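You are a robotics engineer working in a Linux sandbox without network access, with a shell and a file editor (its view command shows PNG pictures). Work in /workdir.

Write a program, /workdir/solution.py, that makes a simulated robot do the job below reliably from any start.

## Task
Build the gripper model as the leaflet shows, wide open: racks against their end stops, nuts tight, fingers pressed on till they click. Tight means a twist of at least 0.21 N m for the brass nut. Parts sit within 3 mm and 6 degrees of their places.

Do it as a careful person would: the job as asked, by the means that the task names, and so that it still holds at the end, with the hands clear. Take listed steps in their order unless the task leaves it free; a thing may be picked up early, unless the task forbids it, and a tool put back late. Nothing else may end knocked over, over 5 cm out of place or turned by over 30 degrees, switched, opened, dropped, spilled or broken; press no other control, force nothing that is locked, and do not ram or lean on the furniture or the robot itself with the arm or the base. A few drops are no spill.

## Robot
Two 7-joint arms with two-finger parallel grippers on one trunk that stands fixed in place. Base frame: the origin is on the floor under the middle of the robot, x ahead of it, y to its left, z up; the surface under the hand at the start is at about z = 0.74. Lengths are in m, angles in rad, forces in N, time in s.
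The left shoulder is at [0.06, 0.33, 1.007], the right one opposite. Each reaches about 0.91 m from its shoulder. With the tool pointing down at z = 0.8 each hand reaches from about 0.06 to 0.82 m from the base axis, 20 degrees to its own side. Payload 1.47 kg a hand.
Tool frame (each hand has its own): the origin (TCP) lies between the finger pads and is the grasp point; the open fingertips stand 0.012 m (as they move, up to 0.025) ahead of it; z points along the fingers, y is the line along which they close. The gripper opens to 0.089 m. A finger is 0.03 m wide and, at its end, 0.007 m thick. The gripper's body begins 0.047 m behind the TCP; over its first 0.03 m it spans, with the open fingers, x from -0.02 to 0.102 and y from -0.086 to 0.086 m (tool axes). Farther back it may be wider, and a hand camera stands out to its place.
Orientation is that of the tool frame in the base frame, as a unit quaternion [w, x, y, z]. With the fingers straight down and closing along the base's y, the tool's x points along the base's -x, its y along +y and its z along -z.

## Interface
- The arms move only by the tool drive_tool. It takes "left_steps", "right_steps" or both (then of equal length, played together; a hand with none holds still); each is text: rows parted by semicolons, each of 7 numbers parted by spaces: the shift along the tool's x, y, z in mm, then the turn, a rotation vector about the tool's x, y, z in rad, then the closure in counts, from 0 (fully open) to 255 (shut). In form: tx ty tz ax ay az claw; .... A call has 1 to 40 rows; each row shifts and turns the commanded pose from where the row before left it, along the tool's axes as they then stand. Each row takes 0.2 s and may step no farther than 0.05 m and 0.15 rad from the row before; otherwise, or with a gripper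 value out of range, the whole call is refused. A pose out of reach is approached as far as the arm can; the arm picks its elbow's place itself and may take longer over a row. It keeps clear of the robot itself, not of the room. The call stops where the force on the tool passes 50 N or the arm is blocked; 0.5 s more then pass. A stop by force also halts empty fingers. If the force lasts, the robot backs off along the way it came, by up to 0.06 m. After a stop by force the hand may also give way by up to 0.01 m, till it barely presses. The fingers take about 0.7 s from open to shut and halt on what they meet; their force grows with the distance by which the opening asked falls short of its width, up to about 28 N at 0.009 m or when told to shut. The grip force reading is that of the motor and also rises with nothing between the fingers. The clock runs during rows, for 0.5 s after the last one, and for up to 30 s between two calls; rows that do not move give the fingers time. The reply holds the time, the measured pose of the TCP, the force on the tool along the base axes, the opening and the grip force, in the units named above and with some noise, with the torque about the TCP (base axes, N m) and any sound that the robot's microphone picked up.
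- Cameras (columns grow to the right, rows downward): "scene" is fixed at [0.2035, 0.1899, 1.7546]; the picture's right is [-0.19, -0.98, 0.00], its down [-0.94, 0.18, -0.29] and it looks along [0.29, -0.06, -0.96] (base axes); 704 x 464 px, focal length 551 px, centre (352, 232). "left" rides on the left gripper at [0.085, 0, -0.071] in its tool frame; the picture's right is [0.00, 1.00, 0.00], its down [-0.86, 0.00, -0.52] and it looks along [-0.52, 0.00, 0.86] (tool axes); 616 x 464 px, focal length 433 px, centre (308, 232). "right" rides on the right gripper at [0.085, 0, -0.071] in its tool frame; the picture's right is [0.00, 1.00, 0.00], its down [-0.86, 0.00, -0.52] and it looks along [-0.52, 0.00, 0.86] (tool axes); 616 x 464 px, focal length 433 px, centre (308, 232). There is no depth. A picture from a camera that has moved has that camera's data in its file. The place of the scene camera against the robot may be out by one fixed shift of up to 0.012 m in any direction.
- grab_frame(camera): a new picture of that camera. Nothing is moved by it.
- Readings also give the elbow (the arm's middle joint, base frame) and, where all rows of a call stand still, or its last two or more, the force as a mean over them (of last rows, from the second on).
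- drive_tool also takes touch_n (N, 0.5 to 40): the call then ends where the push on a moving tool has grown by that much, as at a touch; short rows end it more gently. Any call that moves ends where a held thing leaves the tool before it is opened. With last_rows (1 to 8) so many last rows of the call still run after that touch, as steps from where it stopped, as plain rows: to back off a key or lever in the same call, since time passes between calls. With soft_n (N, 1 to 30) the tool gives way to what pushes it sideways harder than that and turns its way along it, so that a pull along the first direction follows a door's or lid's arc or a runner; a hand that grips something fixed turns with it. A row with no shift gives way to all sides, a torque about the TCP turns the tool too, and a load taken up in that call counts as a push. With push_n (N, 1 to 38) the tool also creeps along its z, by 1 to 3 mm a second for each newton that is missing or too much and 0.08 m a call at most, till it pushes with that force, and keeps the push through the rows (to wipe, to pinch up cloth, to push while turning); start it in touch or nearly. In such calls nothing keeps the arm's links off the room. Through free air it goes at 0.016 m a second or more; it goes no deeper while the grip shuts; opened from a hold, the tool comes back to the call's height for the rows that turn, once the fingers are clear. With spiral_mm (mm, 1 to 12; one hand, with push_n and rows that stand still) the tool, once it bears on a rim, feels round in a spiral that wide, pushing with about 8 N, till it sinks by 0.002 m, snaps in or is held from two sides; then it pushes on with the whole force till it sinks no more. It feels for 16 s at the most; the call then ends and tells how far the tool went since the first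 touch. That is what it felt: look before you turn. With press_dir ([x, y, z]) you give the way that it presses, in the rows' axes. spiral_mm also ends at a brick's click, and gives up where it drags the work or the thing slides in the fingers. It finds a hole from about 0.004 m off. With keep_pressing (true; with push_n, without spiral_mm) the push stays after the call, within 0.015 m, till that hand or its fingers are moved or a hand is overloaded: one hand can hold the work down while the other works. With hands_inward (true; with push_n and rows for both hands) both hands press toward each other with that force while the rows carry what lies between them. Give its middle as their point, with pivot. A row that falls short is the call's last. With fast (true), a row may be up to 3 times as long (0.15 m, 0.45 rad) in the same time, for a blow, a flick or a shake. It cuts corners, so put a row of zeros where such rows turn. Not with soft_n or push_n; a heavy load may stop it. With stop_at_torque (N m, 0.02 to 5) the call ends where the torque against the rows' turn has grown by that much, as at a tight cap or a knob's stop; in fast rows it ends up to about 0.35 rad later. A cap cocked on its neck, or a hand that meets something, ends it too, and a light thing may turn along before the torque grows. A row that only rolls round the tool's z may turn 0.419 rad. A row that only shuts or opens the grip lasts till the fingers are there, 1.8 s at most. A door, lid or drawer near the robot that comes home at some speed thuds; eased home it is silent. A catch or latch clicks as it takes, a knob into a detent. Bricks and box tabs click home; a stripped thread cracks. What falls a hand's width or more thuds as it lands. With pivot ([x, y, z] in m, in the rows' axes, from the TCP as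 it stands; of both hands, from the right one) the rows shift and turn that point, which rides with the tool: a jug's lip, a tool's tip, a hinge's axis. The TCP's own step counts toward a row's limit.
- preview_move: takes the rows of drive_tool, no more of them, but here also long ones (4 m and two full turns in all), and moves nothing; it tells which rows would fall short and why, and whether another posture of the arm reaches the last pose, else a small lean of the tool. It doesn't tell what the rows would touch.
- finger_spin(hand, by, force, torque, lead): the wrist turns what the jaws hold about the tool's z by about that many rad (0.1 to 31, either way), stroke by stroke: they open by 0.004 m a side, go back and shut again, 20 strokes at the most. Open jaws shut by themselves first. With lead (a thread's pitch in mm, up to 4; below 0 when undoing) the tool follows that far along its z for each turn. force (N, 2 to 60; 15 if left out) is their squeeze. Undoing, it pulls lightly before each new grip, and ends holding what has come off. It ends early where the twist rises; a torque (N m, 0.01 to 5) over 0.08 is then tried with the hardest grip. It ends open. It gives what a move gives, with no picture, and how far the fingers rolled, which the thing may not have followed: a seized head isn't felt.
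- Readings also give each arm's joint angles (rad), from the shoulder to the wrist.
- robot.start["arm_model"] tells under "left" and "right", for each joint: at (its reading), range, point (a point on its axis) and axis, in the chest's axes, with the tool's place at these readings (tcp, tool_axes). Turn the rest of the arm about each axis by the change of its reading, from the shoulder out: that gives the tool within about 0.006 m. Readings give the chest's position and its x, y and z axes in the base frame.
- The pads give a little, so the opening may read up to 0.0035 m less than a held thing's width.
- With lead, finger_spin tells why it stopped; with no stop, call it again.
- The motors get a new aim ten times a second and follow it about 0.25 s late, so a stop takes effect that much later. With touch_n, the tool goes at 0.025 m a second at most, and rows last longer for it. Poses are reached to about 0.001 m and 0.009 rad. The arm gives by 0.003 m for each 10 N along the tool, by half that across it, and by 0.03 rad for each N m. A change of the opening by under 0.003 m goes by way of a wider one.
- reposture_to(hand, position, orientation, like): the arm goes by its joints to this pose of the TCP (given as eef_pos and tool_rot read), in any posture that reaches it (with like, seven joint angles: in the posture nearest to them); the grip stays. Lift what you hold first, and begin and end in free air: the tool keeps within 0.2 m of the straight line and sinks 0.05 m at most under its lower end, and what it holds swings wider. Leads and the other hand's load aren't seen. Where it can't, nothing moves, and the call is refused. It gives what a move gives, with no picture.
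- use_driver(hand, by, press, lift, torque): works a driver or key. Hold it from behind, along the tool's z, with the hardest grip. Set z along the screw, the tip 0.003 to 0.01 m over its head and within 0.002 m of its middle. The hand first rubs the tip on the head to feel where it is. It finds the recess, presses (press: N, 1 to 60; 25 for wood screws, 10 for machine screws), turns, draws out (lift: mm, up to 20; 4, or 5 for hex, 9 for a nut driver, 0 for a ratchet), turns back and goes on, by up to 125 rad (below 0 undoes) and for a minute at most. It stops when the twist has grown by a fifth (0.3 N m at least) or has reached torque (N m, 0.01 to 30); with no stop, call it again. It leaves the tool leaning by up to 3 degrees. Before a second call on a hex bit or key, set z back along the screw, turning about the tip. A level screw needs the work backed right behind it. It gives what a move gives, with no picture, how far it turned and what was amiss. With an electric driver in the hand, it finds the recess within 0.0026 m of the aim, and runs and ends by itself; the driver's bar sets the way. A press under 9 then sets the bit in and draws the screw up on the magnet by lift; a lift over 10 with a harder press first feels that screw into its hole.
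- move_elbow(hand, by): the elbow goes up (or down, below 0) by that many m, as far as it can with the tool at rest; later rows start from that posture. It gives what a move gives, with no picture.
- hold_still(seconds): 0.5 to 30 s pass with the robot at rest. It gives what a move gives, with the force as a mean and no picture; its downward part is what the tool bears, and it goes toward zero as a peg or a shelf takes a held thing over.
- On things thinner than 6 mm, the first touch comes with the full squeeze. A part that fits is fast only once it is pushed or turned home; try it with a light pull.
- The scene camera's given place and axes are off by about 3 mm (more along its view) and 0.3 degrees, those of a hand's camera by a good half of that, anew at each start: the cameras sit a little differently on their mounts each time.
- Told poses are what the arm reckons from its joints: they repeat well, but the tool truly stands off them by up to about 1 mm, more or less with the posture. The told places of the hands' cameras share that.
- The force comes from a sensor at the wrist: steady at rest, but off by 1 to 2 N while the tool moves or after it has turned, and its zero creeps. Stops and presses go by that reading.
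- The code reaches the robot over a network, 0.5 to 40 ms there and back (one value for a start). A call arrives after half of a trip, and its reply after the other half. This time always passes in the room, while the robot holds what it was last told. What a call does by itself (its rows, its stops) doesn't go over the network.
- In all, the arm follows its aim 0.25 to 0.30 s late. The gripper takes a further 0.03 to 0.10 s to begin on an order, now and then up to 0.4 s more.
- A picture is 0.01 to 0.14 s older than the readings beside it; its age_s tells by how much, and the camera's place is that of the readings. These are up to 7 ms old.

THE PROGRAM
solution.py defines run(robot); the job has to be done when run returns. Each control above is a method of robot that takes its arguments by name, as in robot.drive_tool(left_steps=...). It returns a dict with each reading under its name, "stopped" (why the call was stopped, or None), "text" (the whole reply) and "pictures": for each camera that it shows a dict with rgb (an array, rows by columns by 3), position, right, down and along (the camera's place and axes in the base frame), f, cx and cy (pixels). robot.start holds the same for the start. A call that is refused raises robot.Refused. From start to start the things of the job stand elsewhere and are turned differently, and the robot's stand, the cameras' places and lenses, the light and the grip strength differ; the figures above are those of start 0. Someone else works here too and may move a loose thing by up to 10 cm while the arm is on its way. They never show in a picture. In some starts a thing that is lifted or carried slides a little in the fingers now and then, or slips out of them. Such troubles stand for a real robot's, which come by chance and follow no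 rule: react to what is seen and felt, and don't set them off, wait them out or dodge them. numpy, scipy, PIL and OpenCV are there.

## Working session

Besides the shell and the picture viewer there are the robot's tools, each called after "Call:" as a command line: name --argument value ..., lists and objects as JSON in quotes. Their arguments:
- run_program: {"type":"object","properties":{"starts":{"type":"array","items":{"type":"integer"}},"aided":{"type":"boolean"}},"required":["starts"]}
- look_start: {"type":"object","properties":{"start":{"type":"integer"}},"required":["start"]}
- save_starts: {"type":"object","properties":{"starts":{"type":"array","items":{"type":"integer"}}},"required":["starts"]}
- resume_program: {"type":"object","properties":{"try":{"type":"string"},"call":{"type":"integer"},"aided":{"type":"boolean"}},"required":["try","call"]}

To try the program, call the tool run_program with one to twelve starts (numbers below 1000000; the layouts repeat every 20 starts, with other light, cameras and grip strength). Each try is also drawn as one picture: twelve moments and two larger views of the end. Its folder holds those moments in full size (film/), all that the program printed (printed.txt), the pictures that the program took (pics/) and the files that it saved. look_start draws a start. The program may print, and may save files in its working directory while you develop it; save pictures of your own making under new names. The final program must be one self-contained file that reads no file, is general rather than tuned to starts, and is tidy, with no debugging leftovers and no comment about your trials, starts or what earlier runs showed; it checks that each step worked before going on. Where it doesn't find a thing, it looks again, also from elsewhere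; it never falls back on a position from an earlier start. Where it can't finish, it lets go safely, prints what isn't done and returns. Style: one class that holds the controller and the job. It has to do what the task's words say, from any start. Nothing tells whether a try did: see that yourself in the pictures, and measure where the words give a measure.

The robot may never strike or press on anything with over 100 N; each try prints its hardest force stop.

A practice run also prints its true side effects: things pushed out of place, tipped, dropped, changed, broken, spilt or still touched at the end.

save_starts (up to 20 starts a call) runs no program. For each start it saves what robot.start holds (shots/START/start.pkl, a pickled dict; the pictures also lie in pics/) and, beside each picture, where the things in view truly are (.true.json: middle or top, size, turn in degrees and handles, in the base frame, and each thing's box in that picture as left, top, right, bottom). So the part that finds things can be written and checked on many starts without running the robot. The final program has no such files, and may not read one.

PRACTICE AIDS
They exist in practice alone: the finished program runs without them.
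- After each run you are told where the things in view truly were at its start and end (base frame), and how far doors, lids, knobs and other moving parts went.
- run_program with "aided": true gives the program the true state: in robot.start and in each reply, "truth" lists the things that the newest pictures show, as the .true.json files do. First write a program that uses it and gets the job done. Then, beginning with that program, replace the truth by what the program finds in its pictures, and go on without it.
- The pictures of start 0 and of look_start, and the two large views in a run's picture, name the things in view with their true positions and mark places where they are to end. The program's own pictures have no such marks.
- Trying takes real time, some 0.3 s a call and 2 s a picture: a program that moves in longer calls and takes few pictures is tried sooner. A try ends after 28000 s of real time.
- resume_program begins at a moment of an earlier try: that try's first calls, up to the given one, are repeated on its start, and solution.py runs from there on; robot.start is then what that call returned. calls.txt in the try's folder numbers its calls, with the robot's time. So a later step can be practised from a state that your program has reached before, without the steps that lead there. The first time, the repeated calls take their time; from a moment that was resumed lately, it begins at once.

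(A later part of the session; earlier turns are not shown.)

```bash
cd /workdir; wc -l src/* dev/*.py; cat src/00_head.py src/05_init.py src/10_geom.py
```

```text
   58 src/00_head.py
   17 src/05_init.py
   89 src/10_geom.py
  159 src/20_models.py
  115 src/30_motion.py
  113 src/40_vision.py
  178 src/50_find.py
  180 src/60_plan.py
   95 src/70_handle.py
   14 src/80_job.py
   39 dev/base.py
    5 dev/build.py
   28 dev/c1.py
   14 dev/d1.py
   38 dev/dims.py
   19 dev/m1.py
   16 dev/m2.py
   21 dev/m3.py
   48 dev/m4.py
   13 dev/m5.py
   20 dev/m6.py
   41 dev/m7.py
    8 dev/mont.py
   41 dev/off.py
   10 dev/show.py
   12 dev/t1.py
  139 dev/vis.py
   71 dev/x_asm.py
   22 dev/x_common.py
   12 dev/x_mot.py
   19 dev/x_survey.py
   41 dev/x_under.py
 1695 total
"""Builds the rack-and-pinion gripper model from its kit.

Parts are found by fitting the edges of their models to the hand cameras'
pictures, stood upright where they lie otherwise, and fitted in the order of
the leaflet.  Lengths are in mm, angles in degrees unless they are rotation
vectors, and poses are 4 x 4 matrices in the base frame.
"""
from itertools import islice, product
from types import SimpleNamespace as Record

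import cv2
import numpy as np
from scipy.spatial import ConvexHull
from scipy.spatial.transform import Rotation

HANDS = ("left", "right")
SIDE = {"left": 1, "right": -1}
DOWN = np.diag([-1.0, 1.0, -1.0])       # tool axes with the fingers straight down
FULL_OPEN = 88.9
CAMERA_AT = np.array([85.0, 0.0, -70.5])
CAMERA_LOOKS = np.array([-0.517, 0.0, 0.856])
PLUMB_VIEW = 31.0                       # pitch of the tool at which its camera looks straight down
TABLE_Z = 740.0
BOARD_Z = 752.0
UP = np.array([0.0, 0.0, 1.0])
STUD_Y = 43.6
RELEASE = 7.0                           # how much the fingers open to leave a part

BORDER = 260                            # pixels by which a search may leave the picture

COLOUR = {"housing": "dark", "ring": "pale", "pinion": "brass", "bar": "pale", "rack": "pale",
          "cover": "blue", "nut": "brass", "finger": "orange", "pad": "dark"}

# Per part: how often it repeats round its upright axis, and whether it may be turned over.
SYMMETRY = {"ring": (12, True), "pinion": (12, False), "bar": (2, True), "rack": (1, False),
            "cover": (2, True), "nut": (12, False), "finger": (1, False), "pad": (2, False)}

# Pairs of faces to hold a part by: their middle, the turn of a frame whose y runs from one to
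# the other, their distance, and their half sizes along that frame's x and z.
PINCHES = {
    "ring": [((0, 0, 4), (0, 0, yaw), 22, 1, 4) for yaw in range(0, 180, 30)],
    "pinion": [pinch for yaw in range(0, 180, 30) for pinch in (
        ((0, 0, 12), (0, 0, yaw), 16, 1, 4), ((0, 0, 4), (0, 0, yaw + 15), 40.4, 1, 3.6))],
    "bar": [((0, 0, 8), (0, 0, 0), 20, 55, 8), ((0, 0, 8), (90, 0, 0), 16, 55, 10)],
    "rack": [((0, 0, 21), (0, 0, 90), 18, 10, 5), ((0, 0, 21), (0, 0, 0), 20, 9, 5)],
    "cover": [((0, 0, 4), (0, 0, 0), 48, 54, 4)],
    "nut": [((0, 0, 10), (0, 0, yaw + 15), 29, 3.8, 5) for yaw in range(0, 180, 30)],
    "finger": [((-3, 0, 8), (0, 0, 0), 22, 18, 8), ((15, 0, 22), (0, 0, 0), 22, 6, 11),
               ((0, 0, 8), (0, 0, 90), 42, 11, 8)],
    "pad": [((0, 0, 11), (0, 0, 90), 14, 11, 11), ((0, 0, 11), (0, 0, 0), 22, 7, 11)],
}
# Sideways places of the fingers on a short face and on a long one.
SHIFTS = {False: (0, -6, 6, -12, 12), True: (0, -18, 18, -36, 36, -50, 50)}


class GripperBuilder:
    """Controls the robot and does the job."""

    def __init__(self, robot):
        self.robot = robot
        self.tool = {}
        self.take(robot.start)
        self.claw = dict.fromkeys(HANDS, 0)
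        self.mount = {camera: np.zeros(6) for camera in (*HANDS, "scene")}
        self.board_tone = {}
        self.models = self.make_models()
        for kind in SYMMETRY:
            self.describe_part(kind)
        self.board = None       # its pose
        self.housing = None     # its pose
        self.scenery = []       # things of the room to keep clear of
        self.loose = []         # parts where they were last seen
        self.built = []         # steps that are done
        self.held = None        # the part in a hand

    # ------------------------------------------------------------------ geometry

    @staticmethod
    def pose(at=(0, 0, 0), axes=None):
        pose = np.eye(4)
        pose[:3, 3] = at
        if axes is not None:
            pose[:3, :3] = axes
        return pose

    @staticmethod
    def rot(x=0.0, y=0.0, z=0.0):
        return Rotation.from_rotvec(np.radians([x, y, z])).as_matrix()

    @staticmethod
    def rotvec(axes):
        return Rotation.from_matrix(axes[:3, :3]).as_rotvec()

    @staticmethod
    def apply(pose, points):
        return np.asarray(points) @ pose[:3, :3].T + pose[:3, 3]

    @staticmethod
    def unit(vector):
        return vector / (np.linalg.norm(vector, axis=-1, keepdims=True) + 1e-12)

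    @staticmethod
    def angle(a, b):
        return np.degrees(np.arctan2(np.linalg.norm(np.cross(a, b)), np.dot(a, b)))

    def turned(self, x=0.0, y=0.0, z=0.0):
        return self.pose(axes=self.rot(x, y, z))

    def raised(self, pose, height):
        return self.pose((0, 0, height)) @ pose

    def nudged(self, pose, step):
        """The pose shifted by step[:3] and turned about its own origin by step[3:]."""
        return self.pose(pose[:3, 3] + step[:3], Rotation.from_rotvec(step[3:]).as_matrix() @ pose[:3, :3])

    def swing(self, a, b):
        """The shortest rotation that takes direction a to direction b."""
        axis = np.cross(a, b) + 1e-9 * np.cross(a, (0.6, 0.8, 0))
        return self.rot(*(axis / np.linalg.norm(axis) * self.angle(a, b)))

    @staticmethod
    def box(x0, x1, y0, y1, z0, z1):
        return np.array(list(product((x0, x1), (y0, y1), (z0, z1))), float)

    @staticmethod
    def loft(x, *levels):
        """Rectangular sections (z, half length, half width) centred on (x, 0)."""
        return np.array([(x + a * dx, b * dy, z) for z, dx, dy in levels for a in (-1, 1) for b in (-1, 1)], float)

    @staticmethod
    def lathe(x, y, sides, *levels):
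        """Round sections (z, radius) centred on (x, y)."""
        turn = np.arange(sides) * 2 * np.pi / sides
        return np.array([(x + r * np.cos(a), y + r * np.sin(a), z) for z, r in levels for a in turn])

    @staticmethod
    def faces(corners):
        """The face planes (normal, offset) of a convex solid; inside is negative."""
        planes = ConvexHull(corners).equations
        return planes[np.unique(planes.round(3) + 0.0, axis=0, return_index=True)[1]]

    @staticmethod
    def placed(solids, pose):
        back = np.linalg.inv(pose)
        return [planes @ back for planes in solids]

    @staticmethod
    def distance(points, planes):
        """How far points lie outside a convex solid, at the least."""
        return (points @ planes[:, :3].T + planes[:, 3]).max(-1)

    @staticmethod
    def hidden(points, eye, solids, grown=-0.15):
        """Which points are hidden from the eye by one of the solids."""
        result = np.zeros(len(points), bool)
        for planes in solids:
            near = (points @ planes[:, :3].T + planes[:, 3] - grown).astype(np.float32)
            far = (eye @ planes[:, :3].T + planes[:, 3] - grown).astype(np.float32)
            cross = near / (near - far + 1e-9)
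            enter = np.where(near > 0, np.where(far > 0, 2, cross), 0).max(1)
            leave = np.where((near <= 0) & (far > 0), cross, 1).min(1)
            result |= enter < leave
        return result
```

```bash
cd /workdir; cat src/20_models.py src/30_motion.py
```

```text
    # -------------------------------------------------------------------- models

    def model(self, solids, holes=(), slots=(), gap=2.0):
        """Samples the edges of a union of convex solids.

        Holes are (x, y, z, radius, facing) and slots (x, half length, half width, z, facing).
        """
        planes = [self.faces(solid) for solid in solids]
        rows = []

        def line(a, b, first, second):
            length = np.linalg.norm(b - a)
            count = max(1, round(length / gap))
            return [[*a + (b - a) * (k + 0.5) / count, *(b - a) / length, *first, *second, length / count]
                    for k in range(count)]

        for solid in solids:
            hull = ConvexHull(solid)
            for i, neighbours in enumerate(hull.neighbors):
                for j in neighbours[neighbours > i]:
                    first, second = hull.equations[[i, j], :3]
                    if first @ second < 0.9995:
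                        rows += line(*solid[np.intersect1d(hull.simplices[i], hull.simplices[j])], first, second)
        edges = np.array(rows)
        buried = []
        for a, b in ((1, -0.5), (-0.5, 1), (1, 1)):
            beside = edges[:, :3] + 0.2 * (a * edges[:, 6:9] + b * edges[:, 9:12])
            buried.append(np.any([self.distance(beside, solid) < 0 for solid in planes], axis=0))
        rows = list(edges[~(buried[0] | buried[1]) | (buried[2] & (buried[0] != buried[1]))])
        outer = len(rows)
        rims = [(self.lathe(x, y, max(12, round(6.3 * r / gap)), (z, r)), up) for x, y, z, r, up in holes]
        rims += [(self.loft(x, (z, dx, dy))[[0, 1, 3, 2]], up) for x, dx, dy, z, up in slots]
        for rim, up in rims:
            for a, b in zip(rim, np.roll(rim, 1, 0)):
                rows += line(a, b, (0, 0, up), (0, 0, up))
        edges = np.array(rows)
        rounded = (edges[:, 6:9] * edges[:, 9:12]).sum(1) > 0.87
        rounded[outer:] = False
        corners = np.vstack(solids)
        corners = corners[ConvexHull(corners).vertices]
        low, high = corners.min(0), corners.max(0)
        volumes = [ConvexHull(solid).volume for solid in solids]
        return Record(solids=solids, planes=planes, corners=corners, low=low, high=high, middle=(low + high) / 2,
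                      weight_at=np.average([solid.mean(0) for solid in solids], axis=0, weights=volumes),
                      points=edges[:, :3], tangents=edges[:, 3:6], sides=(edges[:, 6:9], edges[:, 9:12]),
                      lengths=edges[:, 12], rounded=rounded)

    def make_models(self):
        """The kit's parts, each upright with its origin on its underside; the housing's is on its deck."""
        box, loft, lathe = self.box, self.loft, self.lathe

        def pin(x, y, radius, height):
            return lathe(x, y, 16, (0, radius), (height - 1.3, radius), (height, radius - 1))

        def bores(height, *spots):
            return [(x, 0, z, radius, up) for x, radius in spots for z, up in ((0, -1), (height, 1))]

        half = [box(63, 69.1, -32.9, 32.9, 0, 9.8), box(23.3, 56.2, -14.3, -11.7, 0, 4.8),
                pin(0, STUD_Y, 4, 32.2), pin(40, STUD_Y, 3, 11.3), pin(-40, STUD_Y, 3, 11.3)]
        housing = [box(-85, 85, -66, 66, -46, -36), box(-70, 70, -53.6, 53.6, -26.5, 0), pin(0, 0, 4, 22.5)]
        housing += half + [solid * (-1, -1, 1) for solid in half]
        cog = np.array([(r, side * w, z) for side in (-1, 1) for r, w, z in (
            (13.6, 2.1, 0), (17.5, 2.3, 0), (20.85, 0.85, 0), (13.6, 2.1, 5.6), (17.5, 2.3, 5.6),
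            (20.85, 0.85, 5.6), (13.6, 0.3, 8), (20.4, 0.3, 8))])
        pinion = [lathe(0, 0, 24, (0, 14.4), (8, 14.4)), lathe(0, 0, 24, (8, 8.1), (16.1, 8.1))]
        pinion += [cog @ self.rot(z=30 * k).T for k in range(12)]
        tooth = np.array([(side * w, y, z) for side in (-1, 1) for w, y in ((3.45, -22), (1.25, -15))
                          for z in (2, 15.8)])
        rack = [box(-8.9, 8.9, -10, 10, 0, 25.6), box(-8.9, 8.9, -22, -10, 0, 15.8), box(-8.9, 88.5, -32.7, -22, 0, 15.8),
                loft(0, (25.6, 4.6, 6), (34, 4.6, 6), (35.6, 3.2, 4.7))]
        rack += [tooth + (19.9 + 9.425 * k, 0, 0) for k in range(8)]
        finger = [box(-21, 21, -11, 11, 0, 16), box(9, 21, -11, 11, 16, 34),
                  loft(15, (34, 3, 7), (48.6, 3, 7), (50.1, 1.9, 5.8))]
        nut = [lathe(0, 0, 12, (5, 15.1), (15.1, 15.1)), lathe(0, 0, 24, (0, 8.6), (5, 8.6))]
        return {
            "housing": self.model(housing, [(x, 0, -35.3, 4.2, 1) for x in (-77, 77)], gap=3),
            "board": self.model([box(-150, 150, -320, 320, -12, 0)], gap=4),
            "ring": self.model([lathe(0, 0, 24, (0, 11.1), (8, 11.1))], bores(8, (0, 4.4))),
            "pinion": self.model(pinion, bores(16.1, (0, 4.3))),
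            "bar": self.model([box(-55.1, 55.1, -10, 10, 0, 16.1)], bores(16.1, (0, 4.7), (-40, 3.6), (40, 3.6))),
            "rack": self.model(rack),
            "cover": self.model([box(-54, 54, -24, 24, 0, 8)], bores(8, (0, 8.8), (-STUD_Y, 4.7), (STUD_Y, 4.7))),
            "nut": self.model(nut, bores(15.1, (0, 4.4))),
            "finger": self.model(finger, slots=[(-11, 4.75, 6.25, 0, -1)]),
            "pad": self.model([box(-6.9, 6.9, -10.9, 10.9, 0, 21.9)], slots=[(0, 3, 7.1, 0, -1)]),
        }

    def describe_part(self, kind):
        """Adds a part's symmetries, the ways that it can lie and the ways to hold it to its model."""
        model = self.models[kind]
        folds, reversible = SYMMETRY[kind]
        model.symmetries = [self.turned(x=flip) @ self.turned(z=360 * k / folds)
                            for flip in (0, 180)[:1 + reversible] for k in range(folds)]
        model.rests = []
        for plane in self.faces(model.corners):
            axes = self.swing(-plane[:3], UP)
            corners = (model.corners - model.weight_at) @ axes.T
            base = corners[corners[:, 2] < corners[:, 2].min() + 0.3, :2]
            if ConvexHull(base).equations[:, 2].max() < -1:
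                model.rests.append(axes)
        step = 6 if np.ptp(model.corners, axis=0).max() > 60 else 12
        model.attitudes = self.distinct(model, [self.rot(z=yaw) @ axes for axes in model.rests
                                                for yaw in range(0, 360, step)], 0.7 * step)
        grips = [self.pinch_grips(model, *pinch) for pinch in PINCHES[kind]]
        model.grips = [grip for some in grips for grip in some]

    @staticmethod
    def distinct(model, attitudes, least):
        """Those attitudes of a part that differ by at least an angle from all before them."""
        symmetries = np.array(model.symmetries)[:, :3, :3]
        kept, copies = [], np.zeros((0, 9))
        for axes in attitudes:
            if (copies @ axes.ravel() < 1 + 2 * np.cos(np.radians(least))).all():
                kept.append(axes)
                copies = np.vstack([copies, (axes @ symmetries).reshape(-1, 9)])
        return kept

    def pinch_grips(self, model, centre, turn, width, half_length, half_height):
        """The firm grips on a pair of opposite faces, each with the tool's pose in the part's frame."""
        frame = self.pose(centre, self.rot(*turn))
        face = np.array(list(product(np.linspace(-1, 1, 15) * half_length, [0], np.linspace(-1, 1, 9) * half_height)))
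        face = self.apply(frame, face)
        tip, grips = self.fingertip(width), []
        for lean, flip in product(range(0, 360, 15), (0, 180)):
            leaned = frame @ self.turned(y=lean) @ self.turned(z=flip)
            for shift, depth in product(SHIFTS[half_length > 25], (-4, -1, 2.5, 5, 8)):
                pose = leaned @ self.pose((shift, 0, depth - tip))
                local = (face - pose[:3, 3]) @ pose[:3, :3]
                covered = (np.abs(local[:, 0]) < 14) & (local[:, 2] < tip - 0.5) & (local[:, 2] > tip - 35)
                if covered.sum() < 4:
                    continue
                spread = np.linalg.norm(face[covered].std(0))
                lever = np.linalg.norm(face[covered].mean(0) - model.weight_at)
                if spread > 1.5:
                    grips.append(Record(pose=pose, width=width, centred=shift == 0,
                                        cost=12 / spread + lever / 15 + abs(shift) / 12))
        return grips

    @staticmethod
    def fingertip(opening):
        """How far the fingertips stand ahead of the TCP."""
        return np.sqrt(55 ** 2 - (opening / 2 - 9) ** 2) - 30

    def hand_solids(self, opening):
        """The two fingers (three solids each), the gripper's body, its camera and the wrist, in the tool's frame."""
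        tip, inner = self.fingertip(opening), opening / 2
        shapes = (((0, 12, 7), (3, 15, 7), (40, 15, 7)), ((13, 11, 15), (42, 11, 15)),
                  ((40, 15, 15), (54, 15, 34), (75, 15, 45)))
        fingers = [np.array([(a * half, side * (inner + y), tip - back) for back, half, thick in levels
                             for a in (-1, 1) for y in (0, thick)]) for side in (-1, 1) for levels in shapes]
        return fingers + [self.loft(0, (-47, 24, 52), (-75, 38, 54), (-85, 52, 54), (-215, 52, 52)),
                          self.box(30, 102, -16, 16, -100, -60), self.lathe(0, 0, 8, (-215, 120), (-310, 120))]

    def hand_model(self, opening):
        opening = int(min(opening, FULL_OPEN))
        if opening not in self.models:
            self.models[opening] = self.model(self.hand_solids(opening), gap=5)
        return self.models[opening]

    # -------------------------------------------------------------------- motion

    def take(self, reply):
        """Keeps the readings of a reply and returns why its call stopped, if it did."""
        self.reading = reply
        for hand in HANDS:
            w, x, y, z = reply[hand + "_tool_rot"]
            axes = Rotation.from_quat([x, y, z, w]).as_matrix()
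            self.tool[hand] = self.pose(np.array(reply[hand + "_eef_pos"]) * 1000, axes)
        return reply.get("stopped")

    def width(self, hand):
        return self.reading[hand + "_width"] * 1000

    def force(self, hand):
        return np.array(self.reading[hand + "_wrist_force"])

    def pointing(self, heading, pitch=0.0):
        """Tool axes; at heading 0 the camera is on the robot's side of the fingers."""
        return self.rot(z=heading) @ self.rot(y=pitch) @ DOWN

    def view_pose(self, point, heading, pitch, distance):
        """The tool pose at which the camera looks at a point from a distance."""
        axes = self.pointing(heading, pitch)
        return self.pose(point - axes @ (CAMERA_AT + distance * CAMERA_LOOKS), axes)

    def twist(self, hand, pose):
        """Splits a tool pose into a lean and a heading, and tells the wrist's winding there."""
        lean = self.swing(-UP, pose[:3, 2])
        flat = lean.T @ pose[:3, :3] @ DOWN
        heading = np.degrees(np.arctan2(flat[1, 0], flat[0, 0]))
        bearing = np.degrees(np.arctan2(pose[1, 3] - 330 * SIDE[hand], pose[0, 3] - 60))
        return self.rotvec(lean), heading, (SIDE[hand] * (heading - bearing) + 30) % 360 - 30

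    def strain(self, hand, pose):
        """How awkward a pose is for the arm: a wrist near its limits, or fingers that point back."""
        lean, _, winding = self.twist(hand, pose)
        outward = self.unit(pose[:2, 3] - (60, 330 * SIDE[hand]))
        return (abs(winding - 140) / 140) ** 4 + 2 * max(0, -pose[:2, 2] @ outward) + np.linalg.norm(lean)

    def leg(self, hand, start, end, winding, pace):
        """Poses along a straight line, turning the way that the wrist can follow."""
        lean0, heading0, wound0 = self.twist(hand, start)
        lean1, heading1, wound1 = self.twist(hand, end)
        wound0 += 360 * round((winding - wound0) / 360)
        for other in (wound1 - 360, wound1 + 360):
            if -45 < other < 345 and abs(other - wound0) < abs(wound1 - wound0):
                wound1 = other
        turn = heading1 - heading0
        turn += 360 * round((SIDE[hand] * (wound1 - wound0) - turn) / 360)
        shift = end[:3, 3] - start[:3, 3]
        sweep = np.hypot(np.radians(turn), np.linalg.norm(lean1 - lean0))
        count = int(np.ceil(max(np.linalg.norm(shift) / pace, sweep / (max(pace, 40) / 320), 1)))
        poses = []
        for part in np.arange(1, count + 1) / count:
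            lean = Rotation.from_rotvec(lean0 + part * (lean1 - lean0)).as_matrix()
            poses.append(self.pose(start[:3, 3] + part * shift, lean @ self.pointing(heading0 + part * turn)))
        return poses, wound1

    def path(self, hand, stations, pace=40.0):
        """The poses from the tool's through the stations, at most pace apart."""
        poses = [self.tool[hand]]
        winding = 180 + np.degrees(self.reading[hand + "_joint angles"][6])
        for station in stations:
            more, winding = self.leg(hand, poses[-1], station, winding, pace)
            poses += more
        return poses

    def rows(self, hand, poses):
        steps = [np.linalg.inv(before) @ after for before, after in zip(poses, poses[1:])]
        rows = [[f"{value:.5f}" for value in (*step[:3, 3], *self.rotvec(step))] for step in steps]
        return {hand + "_steps": "; ".join(" ".join(row + [str(self.claw[hand])]) for row in rows)}

    def reaches(self, hand, stations):
        """Whether the arm can follow a path through the stations."""
        try:
            reply = self.robot.preview_move(**self.rows(hand, self.path(hand, stations, 220)))
        except self.robot.Refused:
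            return False
        return "fall short" not in reply["text"]

    def drive(self, hand, poses, **options):
        """Drives from the first pose through the others and returns why it stopped, if it did."""
        for first in range(0, len(poses) - 1, 40):
            stop = self.take(self.robot.drive_tool(**self.rows(hand, poses[first:first + 41]), **options))
            if stop:
                return stop
        return None

    def stay(self, hand, rows=1, **options):
        return self.drive(hand, [self.tool[hand]] * (rows + 1), **options)

    def feel(self, hand, goal, force, pace=3.0):
        """Moves slowly toward a pose and tells whether a touch ended the move."""
        return bool(self.drive(hand, self.path(hand, [goal], pace), touch_n=force))

    def move(self, hand, *stations, pace=40.0, within=3.0):
        """Moves through free air and comes to rest at the last station."""
        goal = stations[-1]
        for _ in range(3):
            stop = self.drive(hand, self.path(hand, stations, pace) + [goal])
            if stop:
                raise RuntimeError(f"the {hand} hand was {stop}")
            error = np.linalg.inv(goal) @ self.tool[hand]
            miss = max(np.linalg.norm(error[:3, 3]), 60 * np.linalg.norm(self.rotvec(error)))
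            if miss < within:
                return
            stations = [goal]
        if miss > 3:
            raise RuntimeError(f"the {hand} hand fell short of its goal")

    def set_opening(self, hand, opening):
        self.claw[hand] = int(np.clip(round(255 * (1 - opening / FULL_OPEN)), 0, 255))
        self.stay(hand)
```

```bash
cd /workdir; cat src/40_vision.py src/50_find.py
```

```text
    # -------------------------------------------------------------------- vision

    def look(self, camera):
        return self.make_view(self.robot.grab_frame(camera=camera)["pictures"][camera], camera)

    def make_view(self, picture, camera):
        """Prepares a picture for edge fitting."""
        red, green, blue = cv2.split(cv2.GaussianBlur(picture["rgb"].astype(np.float32), (0, 0), 0.8))
        grey = (red + green + blue) / 3
        channels = cv2.merge([grey, 0.8 * (red - blue), 0.8 * green - 0.4 * (red + blue)])
        gain = 1 / np.sqrt(cv2.GaussianBlur(grey, (0, 0), 4) + 8)[..., None]
        dx, dy = (cv2.Sobel(channels, cv2.CV_32F, *order) * gain for order in ((1, 0), (0, 1)))
        tensor = cv2.merge([(dx * dx).sum(2), (dx * dy).sum(2), (dy * dy).sum(2)])
        axes = Rotation.from_matrix(np.array([picture["right"], picture["down"], picture["along"]]).T).as_matrix()
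        view = Record(rgb=picture["rgb"], tensor=tensor, camera=camera, focal=picture["f"],
                      centre=np.array([picture["cx"], picture["cy"]]) - 0.5,
                      told=self.pose(np.array(picture["position"]) * 1000, axes),
                      faint=1 + 2.5 * np.sqrt(np.median(tensor[..., 0] + tensor[..., 2])), hand_solids=[])
        if camera in HANDS:
            view.tool = self.tool[camera]
            view.hand_solids = [self.apply(view.tool, solid) for solid in self.hand_solids(self.width(camera))[:6]]
        view.fingers = [self.faces(solid) for solid in view.hand_solids]
        self.remount(view)
        return view

    def remount(self, view):
        view.pose = view.told @ self.nudged(np.eye(4), self.mount[view.camera])

    @staticmethod
    def project(view, points):
        local = (points - view.pose[:3, 3]) @ view.pose[:3, :3]
        return local[..., :2] / np.maximum(local[..., 2:], 1) * view.focal + view.centre

    def visible(self, model, pose, view, cover=()):
        """The indices of the model's edge samples that the view shows."""
        eye = (view.pose[:3, 3] - pose[:3, 3]) @ pose[:3, :3]
        first, second = (((eye - model.points) * side).sum(1) > 0 for side in model.sides)
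        index = np.nonzero(np.where(model.rounded, first != second, first | second))[0]
        if len(model.planes) > 1:
            index = index[~self.hidden(model.points[index], eye, model.planes)]
        points = self.apply(pose, model.points[index])
        pixels = self.project(view, points)
        inside = ((pixels > 4) & (pixels < np.array(view.rgb.shape[1::-1]) - 5)).all(1)
        return index[inside & ~self.hidden(points, view.pose[:3, 3], [*view.fingers, *cover], 0.8)]

    def match_edges(self, model, pose, view, index, reach):
        """Looks across each edge sample, up to reach pixels away, for the picture's edge."""
        points = self.apply(pose, model.points[index])
        pixels = self.project(view, points)
        along = self.project(view, points + 0.1 * model.tangents[index] @ pose[:3, :3].T) - pixels
        lengths = 10 * np.linalg.norm(along, axis=1) * model.lengths[index]
        across = self.unit(along[:, ::-1] * (-1, 1))
        step = max(0.5, reach / 8)
        offsets = np.arange(-8, 9) * step
        grid = (pixels[:, None] + across[:, None] * offsets[:, None]).astype(np.float32)
        xx, xy, yy = cv2.split(cv2.remap(view.tensor, grid[..., 0], grid[..., 1], cv2.INTER_LINEAR))
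        nx, ny = across[:, :1], across[:, 1:]
        edge = np.sqrt(np.maximum(3 * (xx * nx * nx + 2 * xy * nx * ny + yy * ny * ny) - 2 * (xx + yy), 0))
        before, here, after = edge[:, :-2], edge[:, 1:-1], edge[:, 2:]
        strength = here ** 2 / (here ** 2 + view.faint ** 2) * ((here >= before) & (here > after))
        merit = strength * np.exp(-0.5 * (offsets[1:-1] / (0.6 * reach)) ** 2) * np.sqrt(here)
        best = np.arange(len(index)), merit.argmax(1)
        bend = before[best] - 2 * here[best] + after[best] - 1e-6
        misses = offsets[1:-1][best[1]] + step * np.clip(0.5 * (before[best] - after[best]) / bend, -0.5, 0.5)
        local = (points - view.pose[:3, 3]) @ view.pose[:3, :3]
        slope = np.c_[across, -(across * local[:, :2]).sum(1) / local[:, 2]] * (view.focal / local[:, 2:])
        pull = slope @ view.pose[:3, :3].T
        found = strength[best] * lengths
        return Record(misses=misses, length=lengths.sum(), hit=(found * np.exp(-0.5 * (misses / 0.8) ** 2)).sum(),
                      weights=found / ((0.35 * reach) ** 2 + misses ** 2) / 4,
                      by_part=np.c_[pull, np.cross(points - pose[:3, 3], pull)],
                      by_camera=-np.c_[slope, np.cross(local, slope)])

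    def fit(self, model, pose, views, slack=(10, 10, 10, 15, 15, 15), frame=np.eye(3), cover=(),
            reaches=(10, 8, 6, 4, 3, 2, 2)):
        """Fits a model's pose to the views and returns it with the share of its edges that were found.

        The slack says how far the guess may be out, along and about the axes of the frame.
        """
        guess = pose
        axes = np.kron(np.eye(2), frame[:3, :3])
        prior = axes @ np.diag(1 / np.r_[slack[:3], np.radians(slack[3:])] ** 2) @ axes.T
        for count, reach in enumerate(reaches):
            if count % 3 == 0:
                shown = [(view, self.visible(model, pose, view, cover)) for view in views]
            normal = prior.copy()
            right = -prior @ np.r_[pose[:3, 3] - guess[:3, 3], self.rotvec(pose[:3, :3] @ guess[:3, :3].T)]
            matches = [self.match_edges(model, pose, view, index, reach) for view, index in shown if len(index)]
            for match in matches:
                normal += match.by_part.T @ (match.by_part * match.weights[:, None])
                right += match.by_part.T @ (match.weights * match.misses)
            pose = self.nudged(pose, np.linalg.solve(normal, right))
        return pose, sum(match.hit for match in matches) / (20 + sum(match.length for match in matches))

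    def calibrate(self, model, pose, views):
        """Fits a model's pose together with the mounts of the cameras that see it."""
        prior = np.r_[np.zeros(6), np.tile(1 / np.array([2, 2, 2, 0.004, 0.004, 0.004]) ** 2, 2)]
        for reach in (8, 6, 4, 3, 2, 2, 2):
            normal = np.diag(prior + 1e-6)
            right = -prior * np.r_[np.zeros(6), self.mount["left"], self.mount["right"]]
            for view in views:
                match = self.match_edges(model, pose, view, self.visible(model, pose, view), reach)
                slopes = np.hstack([match.by_part] + [match.by_camera * (view.camera == hand) for hand in HANDS])
                normal += slopes.T @ (slopes * match.weights[:, None])
                right += slopes.T @ (match.weights * match.misses)
            step = np.linalg.solve(normal, right).reshape(3, 6)
            pose = self.nudged(pose, step[0])
            for hand, change in zip(HANDS, step[1:]):
                self.mount[hand] += change
            for view in views:
                self.remount(view)
        return pose

    # --------------------------------------------------------------- recognition

    @staticmethod
    def rise(values, low, high):
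        return np.clip((values - low) / (high - low), 0, 1)

    @staticmethod
    def tones(rgb):
        """Lightness, warmth and greenness of each pixel, as logarithms."""
        red, green, blue = cv2.split(np.log(cv2.GaussianBlur(rgb.astype(np.float32), (0, 0), 0.9) + 6))
        return cv2.merge([(red + green + blue) / 3, red - blue, green - (red + blue) / 2])

    def sample(self, view, image, points):
        """An image's values at those of the points that lie inside it."""
        pixels = np.round(self.project(view, points)).astype(int)
        pixels = pixels[((pixels >= 0) & (pixels < image.shape[1::-1])).all(1)]
        return image[pixels[:, 1], pixels[:, 0]]

    def colour(self, view):
        """Adds maps of the kit's colours to a view, judged against the board as this camera sees it."""
        tones = self.tones(view.rgb)
        if view.camera not in self.board_tone:
            grid = list(product(range(-140, 141, 10), range(-310, 311, 10), [0]))
            seen = self.sample(view, tones, self.apply(self.board, grid))
            self.board_tone[view.camera] = np.median(seen[np.abs(seen[:, 0] - np.percentile(seen[:, 0], 65)) < 0.25], 0)
        light, warm, green = cv2.split(tones - self.board_tone[view.camera])
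        ground = (np.abs(light) < 0.4) & (np.abs(green) < 0.04) & (np.abs(np.abs(warm - 0.3) - 0.3) < 0.1)
        light = light - (np.median(light[ground]) if ground.any() else 0)
        rise = self.rise
        neutral = rise(warm, 0.47, 0.37) * rise(warm, -0.15, -0.05)
        strong = rise(warm, 0.76, 0.95)
        yellow = rise(green / np.maximum(warm, 0.5), 0.15, 0.22)
        view.maps = {
            "pale": neutral * np.maximum(rise(light, 0.13, 0.25), rise(green, -0.025, -0.05) * rise(light, -0.4, -0.2)),
            "dark": rise(light, -0.32, -0.5) * neutral * rise(green, 0.12, 0.06),
            "blue": rise(warm, -0.18, -0.33),
            "orange": strong * (1 - 0.8 * yellow),
            "brass": strong * (0.2 + 0.8 * yellow)}
        view.foreign = np.maximum(np.max(list(view.maps.values()), 0), np.maximum(strong, rise(green, 0.08, 0.14)))
        view.known = np.zeros(light.shape, np.uint8)
        for solid in view.hand_solids:
            self.draw(view.known, view, [solid], np.eye(4), 4)
        return view

    def draw(self, mask, view, solids, pose, margin=0, corner=0):
        """Fills the silhouette of placed solids into a mask whose first pixel is the picture's corner."""
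        pixels = np.round((self.project(view, self.apply(pose, np.vstack(solids))) - corner) * 8)
        pixels = np.clip(pixels, -1e5, 1e5).astype(np.int32)
        for points in np.split(pixels, np.cumsum([len(solid) for solid in solids])[:-1]):
            outline = cv2.convexHull(points)
            cv2.fillConvexPoly(mask, outline, 1, shift=3)
            if margin:
                cv2.polylines(mask, [outline], True, 1, 2 * margin, shift=3)
        return mask

    def ray(self, view, pixels):
        local = np.concatenate([(pixels - view.centre) / view.focal, np.ones_like(pixels[..., :1])], -1)
        return self.unit(local @ view.pose[:3, :3].T)

    def on_level(self, view, pixels, z):
        """Where the rays through pixels meet a level plane."""
        rays, eye = self.ray(view, np.asarray(pixels, float)), view.pose[:3, 3]
        return eye + rays * (z - eye[2]) / np.minimum(rays[..., 2:], -0.05)

    def search_map(self, view, colour):
        """A colour's map, undecided outside the picture and where something known is in the way."""
        values = np.where(view.known > 0, 0.3, view.maps[colour]).astype(np.float32)
        return cv2.copyMakeBorder(values, *[BORDER] * 4, cv2.BORDER_CONSTANT, value=0.3)

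    def match_outline(self, model, pose, view, values, reach):
        """Slides a silhouette over a colour's map; returns its best contrast and the pixel of its middle there."""
        pixels = self.project(view, self.apply(pose, np.vstack([model.middle, model.corners])))
        low, high = pixels.min(0).astype(int) - 6, pixels.max(0).astype(int) + 7
        start, end = low - reach + BORDER, high + reach + BORDER
        if start.min() < 0 or (end > values.shape[::-1]).any():
            return 0.0, pixels[0]
        inside = self.draw(np.zeros((high - low)[::-1], np.uint8), view, model.solids, pose, corner=low)
        rim = cv2.dilate(inside, np.ones((9, 9), np.uint8)) - inside
        kernel = (inside / inside.sum() - rim / rim.sum()).astype(np.float32)
        response = cv2.matchTemplate(values[start[1]:end[1], start[0]:end[0]], kernel, cv2.TM_CCORR)
        _, best, _, at = cv2.minMaxLoc(response)
        return best, pixels[0] + at - reach

    def propose(self, kind, spot, radius, views, attitudes, count):
        """The poses near a spot on some floor whose silhouettes suit the part's colour best."""
        model, found = self.models[kind], []
        maps = [self.search_map(view, COLOUR[kind]) for view in views]
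        for axes in attitudes:
            pose = self.lying(model, axes, spot, spot[2])
            middle = self.apply(pose, model.middle)
            normal, right, contrast = 0.01 * np.eye(3), np.zeros(3), 0
            for view, values in zip(views, maps):
                eye = view.pose[:3, 3] - middle
                best, pixel = self.match_outline(model, pose, view, values, int(radius * view.focal / np.linalg.norm(eye)))
                ray = self.ray(view, pixel)
                across = np.eye(3) - np.outer(ray, ray)
                normal, right, contrast = normal + best ** 2 * across, right + best ** 2 * across @ eye, contrast + best
            normal += np.diag([-0.0099, -0.0099, 0])
            found.append((contrast, self.pose(np.linalg.solve(normal, right)) @ pose))
        return [pose for _, pose in sorted(found, key=lambda one: -one[0])[:count]]

    def judge(self, kind, pose, views, slack, cover, reaches=(12, 9, 6, 4, 3, 2, 2)):
        """Fits a part from a guess; the score counts its edges and its colour alike."""
        model = self.models[kind]
        pose, edges = self.fit(model, pose, views, slack, cover=cover, reaches=reaches)
        contrasts = [self.match_outline(model, pose, view, self.search_map(view, COLOUR[kind]), 1)[0] for view in views]
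        return Record(kind=kind, pose=pose, score=(edges + np.mean(sorted(contrasts)[-2:])) / 2, views=views)

    def blobs(self, view, colour):
        """Yields the spot, the radius and the area of each unexplained patch of a colour on or by the board."""
        mask = ((view.maps[colour] > 0.5) & (view.known == 0)).astype(np.uint8)
        mask &= self.draw(np.zeros_like(mask), view, [self.box(-220, 260, -450, 450, -12, 30)], self.board)
        mask = cv2.morphologyEx(mask, cv2.MORPH_OPEN, np.ones((3, 3), np.uint8))
        count, labels, stats, _ = cv2.connectedComponentsWithStats(mask)
        for label in range(1, count):
            x, y, wide, high, pixels = stats[label]
            spot = self.floor_under(view, np.array([x + wide / 2, y + high / 2]))
            scale = (view.pose[2, 3] - spot[2]) / view.focal
            if pixels * scale ** 2 > 70:
                yield spot, max(wide, high) * scale / 2, pixels * scale ** 2

    def floor_under(self, view, pixel):
        """The point on the table, the board or the housing over which a small thing seen at a pixel lies."""
        if self.housing is not None:
            level = self.housing[2, 3] + (16 if len(self.built) > 3 else 0)
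            spot = self.on_level(view, pixel, level + 8) - 8 * UP
            if (np.abs(self.apply(np.linalg.inv(self.housing), spot)[:2]) < (72, 56)).all():
                return spot
        floor = self.floor_at(self.on_level(view, pixel, BOARD_Z + 4))
        return self.on_level(view, pixel, floor + 8) - 8 * UP

    def cover(self, but=None):
        """The solids of the kit that may hide something."""
        return [planes for model, pose in self.things(but)[len(self.scenery):] for planes in self.placed(model.planes, pose)]

    def explain(self, views, things):
        for view in views:
            for model, pose in things:
                self.draw(view.known, view, model.solids, pose, 2)

    def spot_parts(self, views, wanted):
        """Looks through wide views for the wanted kinds of part and adds them to the loose ones."""
        wanted = list(wanted)
        self.explain(views, self.things()[len(self.scenery):])
        cover = self.cover()
        for least in (0.5, 0.33):
            candidates = []
            for view, colour in product(views, dict.fromkeys(COLOUR[kind] for kind in wanted)):
                for spot, radius, area in self.blobs(view, colour):
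                    for kind in dict.fromkeys(wanted):
                        model = self.models[kind]
                        size = np.sort(model.high - model.low)
                        if COLOUR[kind] != colour or area < 0.22 * size[1] * size[2] or any(
                                other.kind == kind and other.score > 0.7 and self.apart(other, spot) < 10 for other in candidates):
                            continue
                        reach = min(max(radius - size[1] / 2, 0) + 10, 90)
                        for pose in self.propose(kind, spot, reach, [view], model.attitudes, 2):
                            seeing = [other for other in views if len(self.visible(model, pose, other)) > 12]
                            if seeing:
                                candidates.append(self.judge(kind, pose, seeing, (8, 8, 6, 5, 5, 10), cover, (7, 5, 3, 2, 2)))
            for part in sorted(candidates, key=lambda part: -part.score):
                if part.score > least and part.kind in wanted and not any(self.overlap(part, other) for other in self.loose):
                    wanted.remove(part.kind)
                    self.loose.append(part)
                    self.explain(views, [(self.models[part.kind], part.pose)])
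        return wanted

    def centre(self, part):
        return self.apply(part.pose, self.models[part.kind].middle)

    def apart(self, part, point):
        return np.linalg.norm((self.centre(part) - point)[:2])

    def overlap(self, part, other):
        """Whether a good share of a part, seen from above, lies on another."""
        points, outline = (self.apply(one.pose, self.models[one.kind].points)[:, :2] for one in (part, other))
        return np.mean(np.linalg.norm(points[::4, None] - outline[::2], axis=2).min(1) < 6) > 0.4
```

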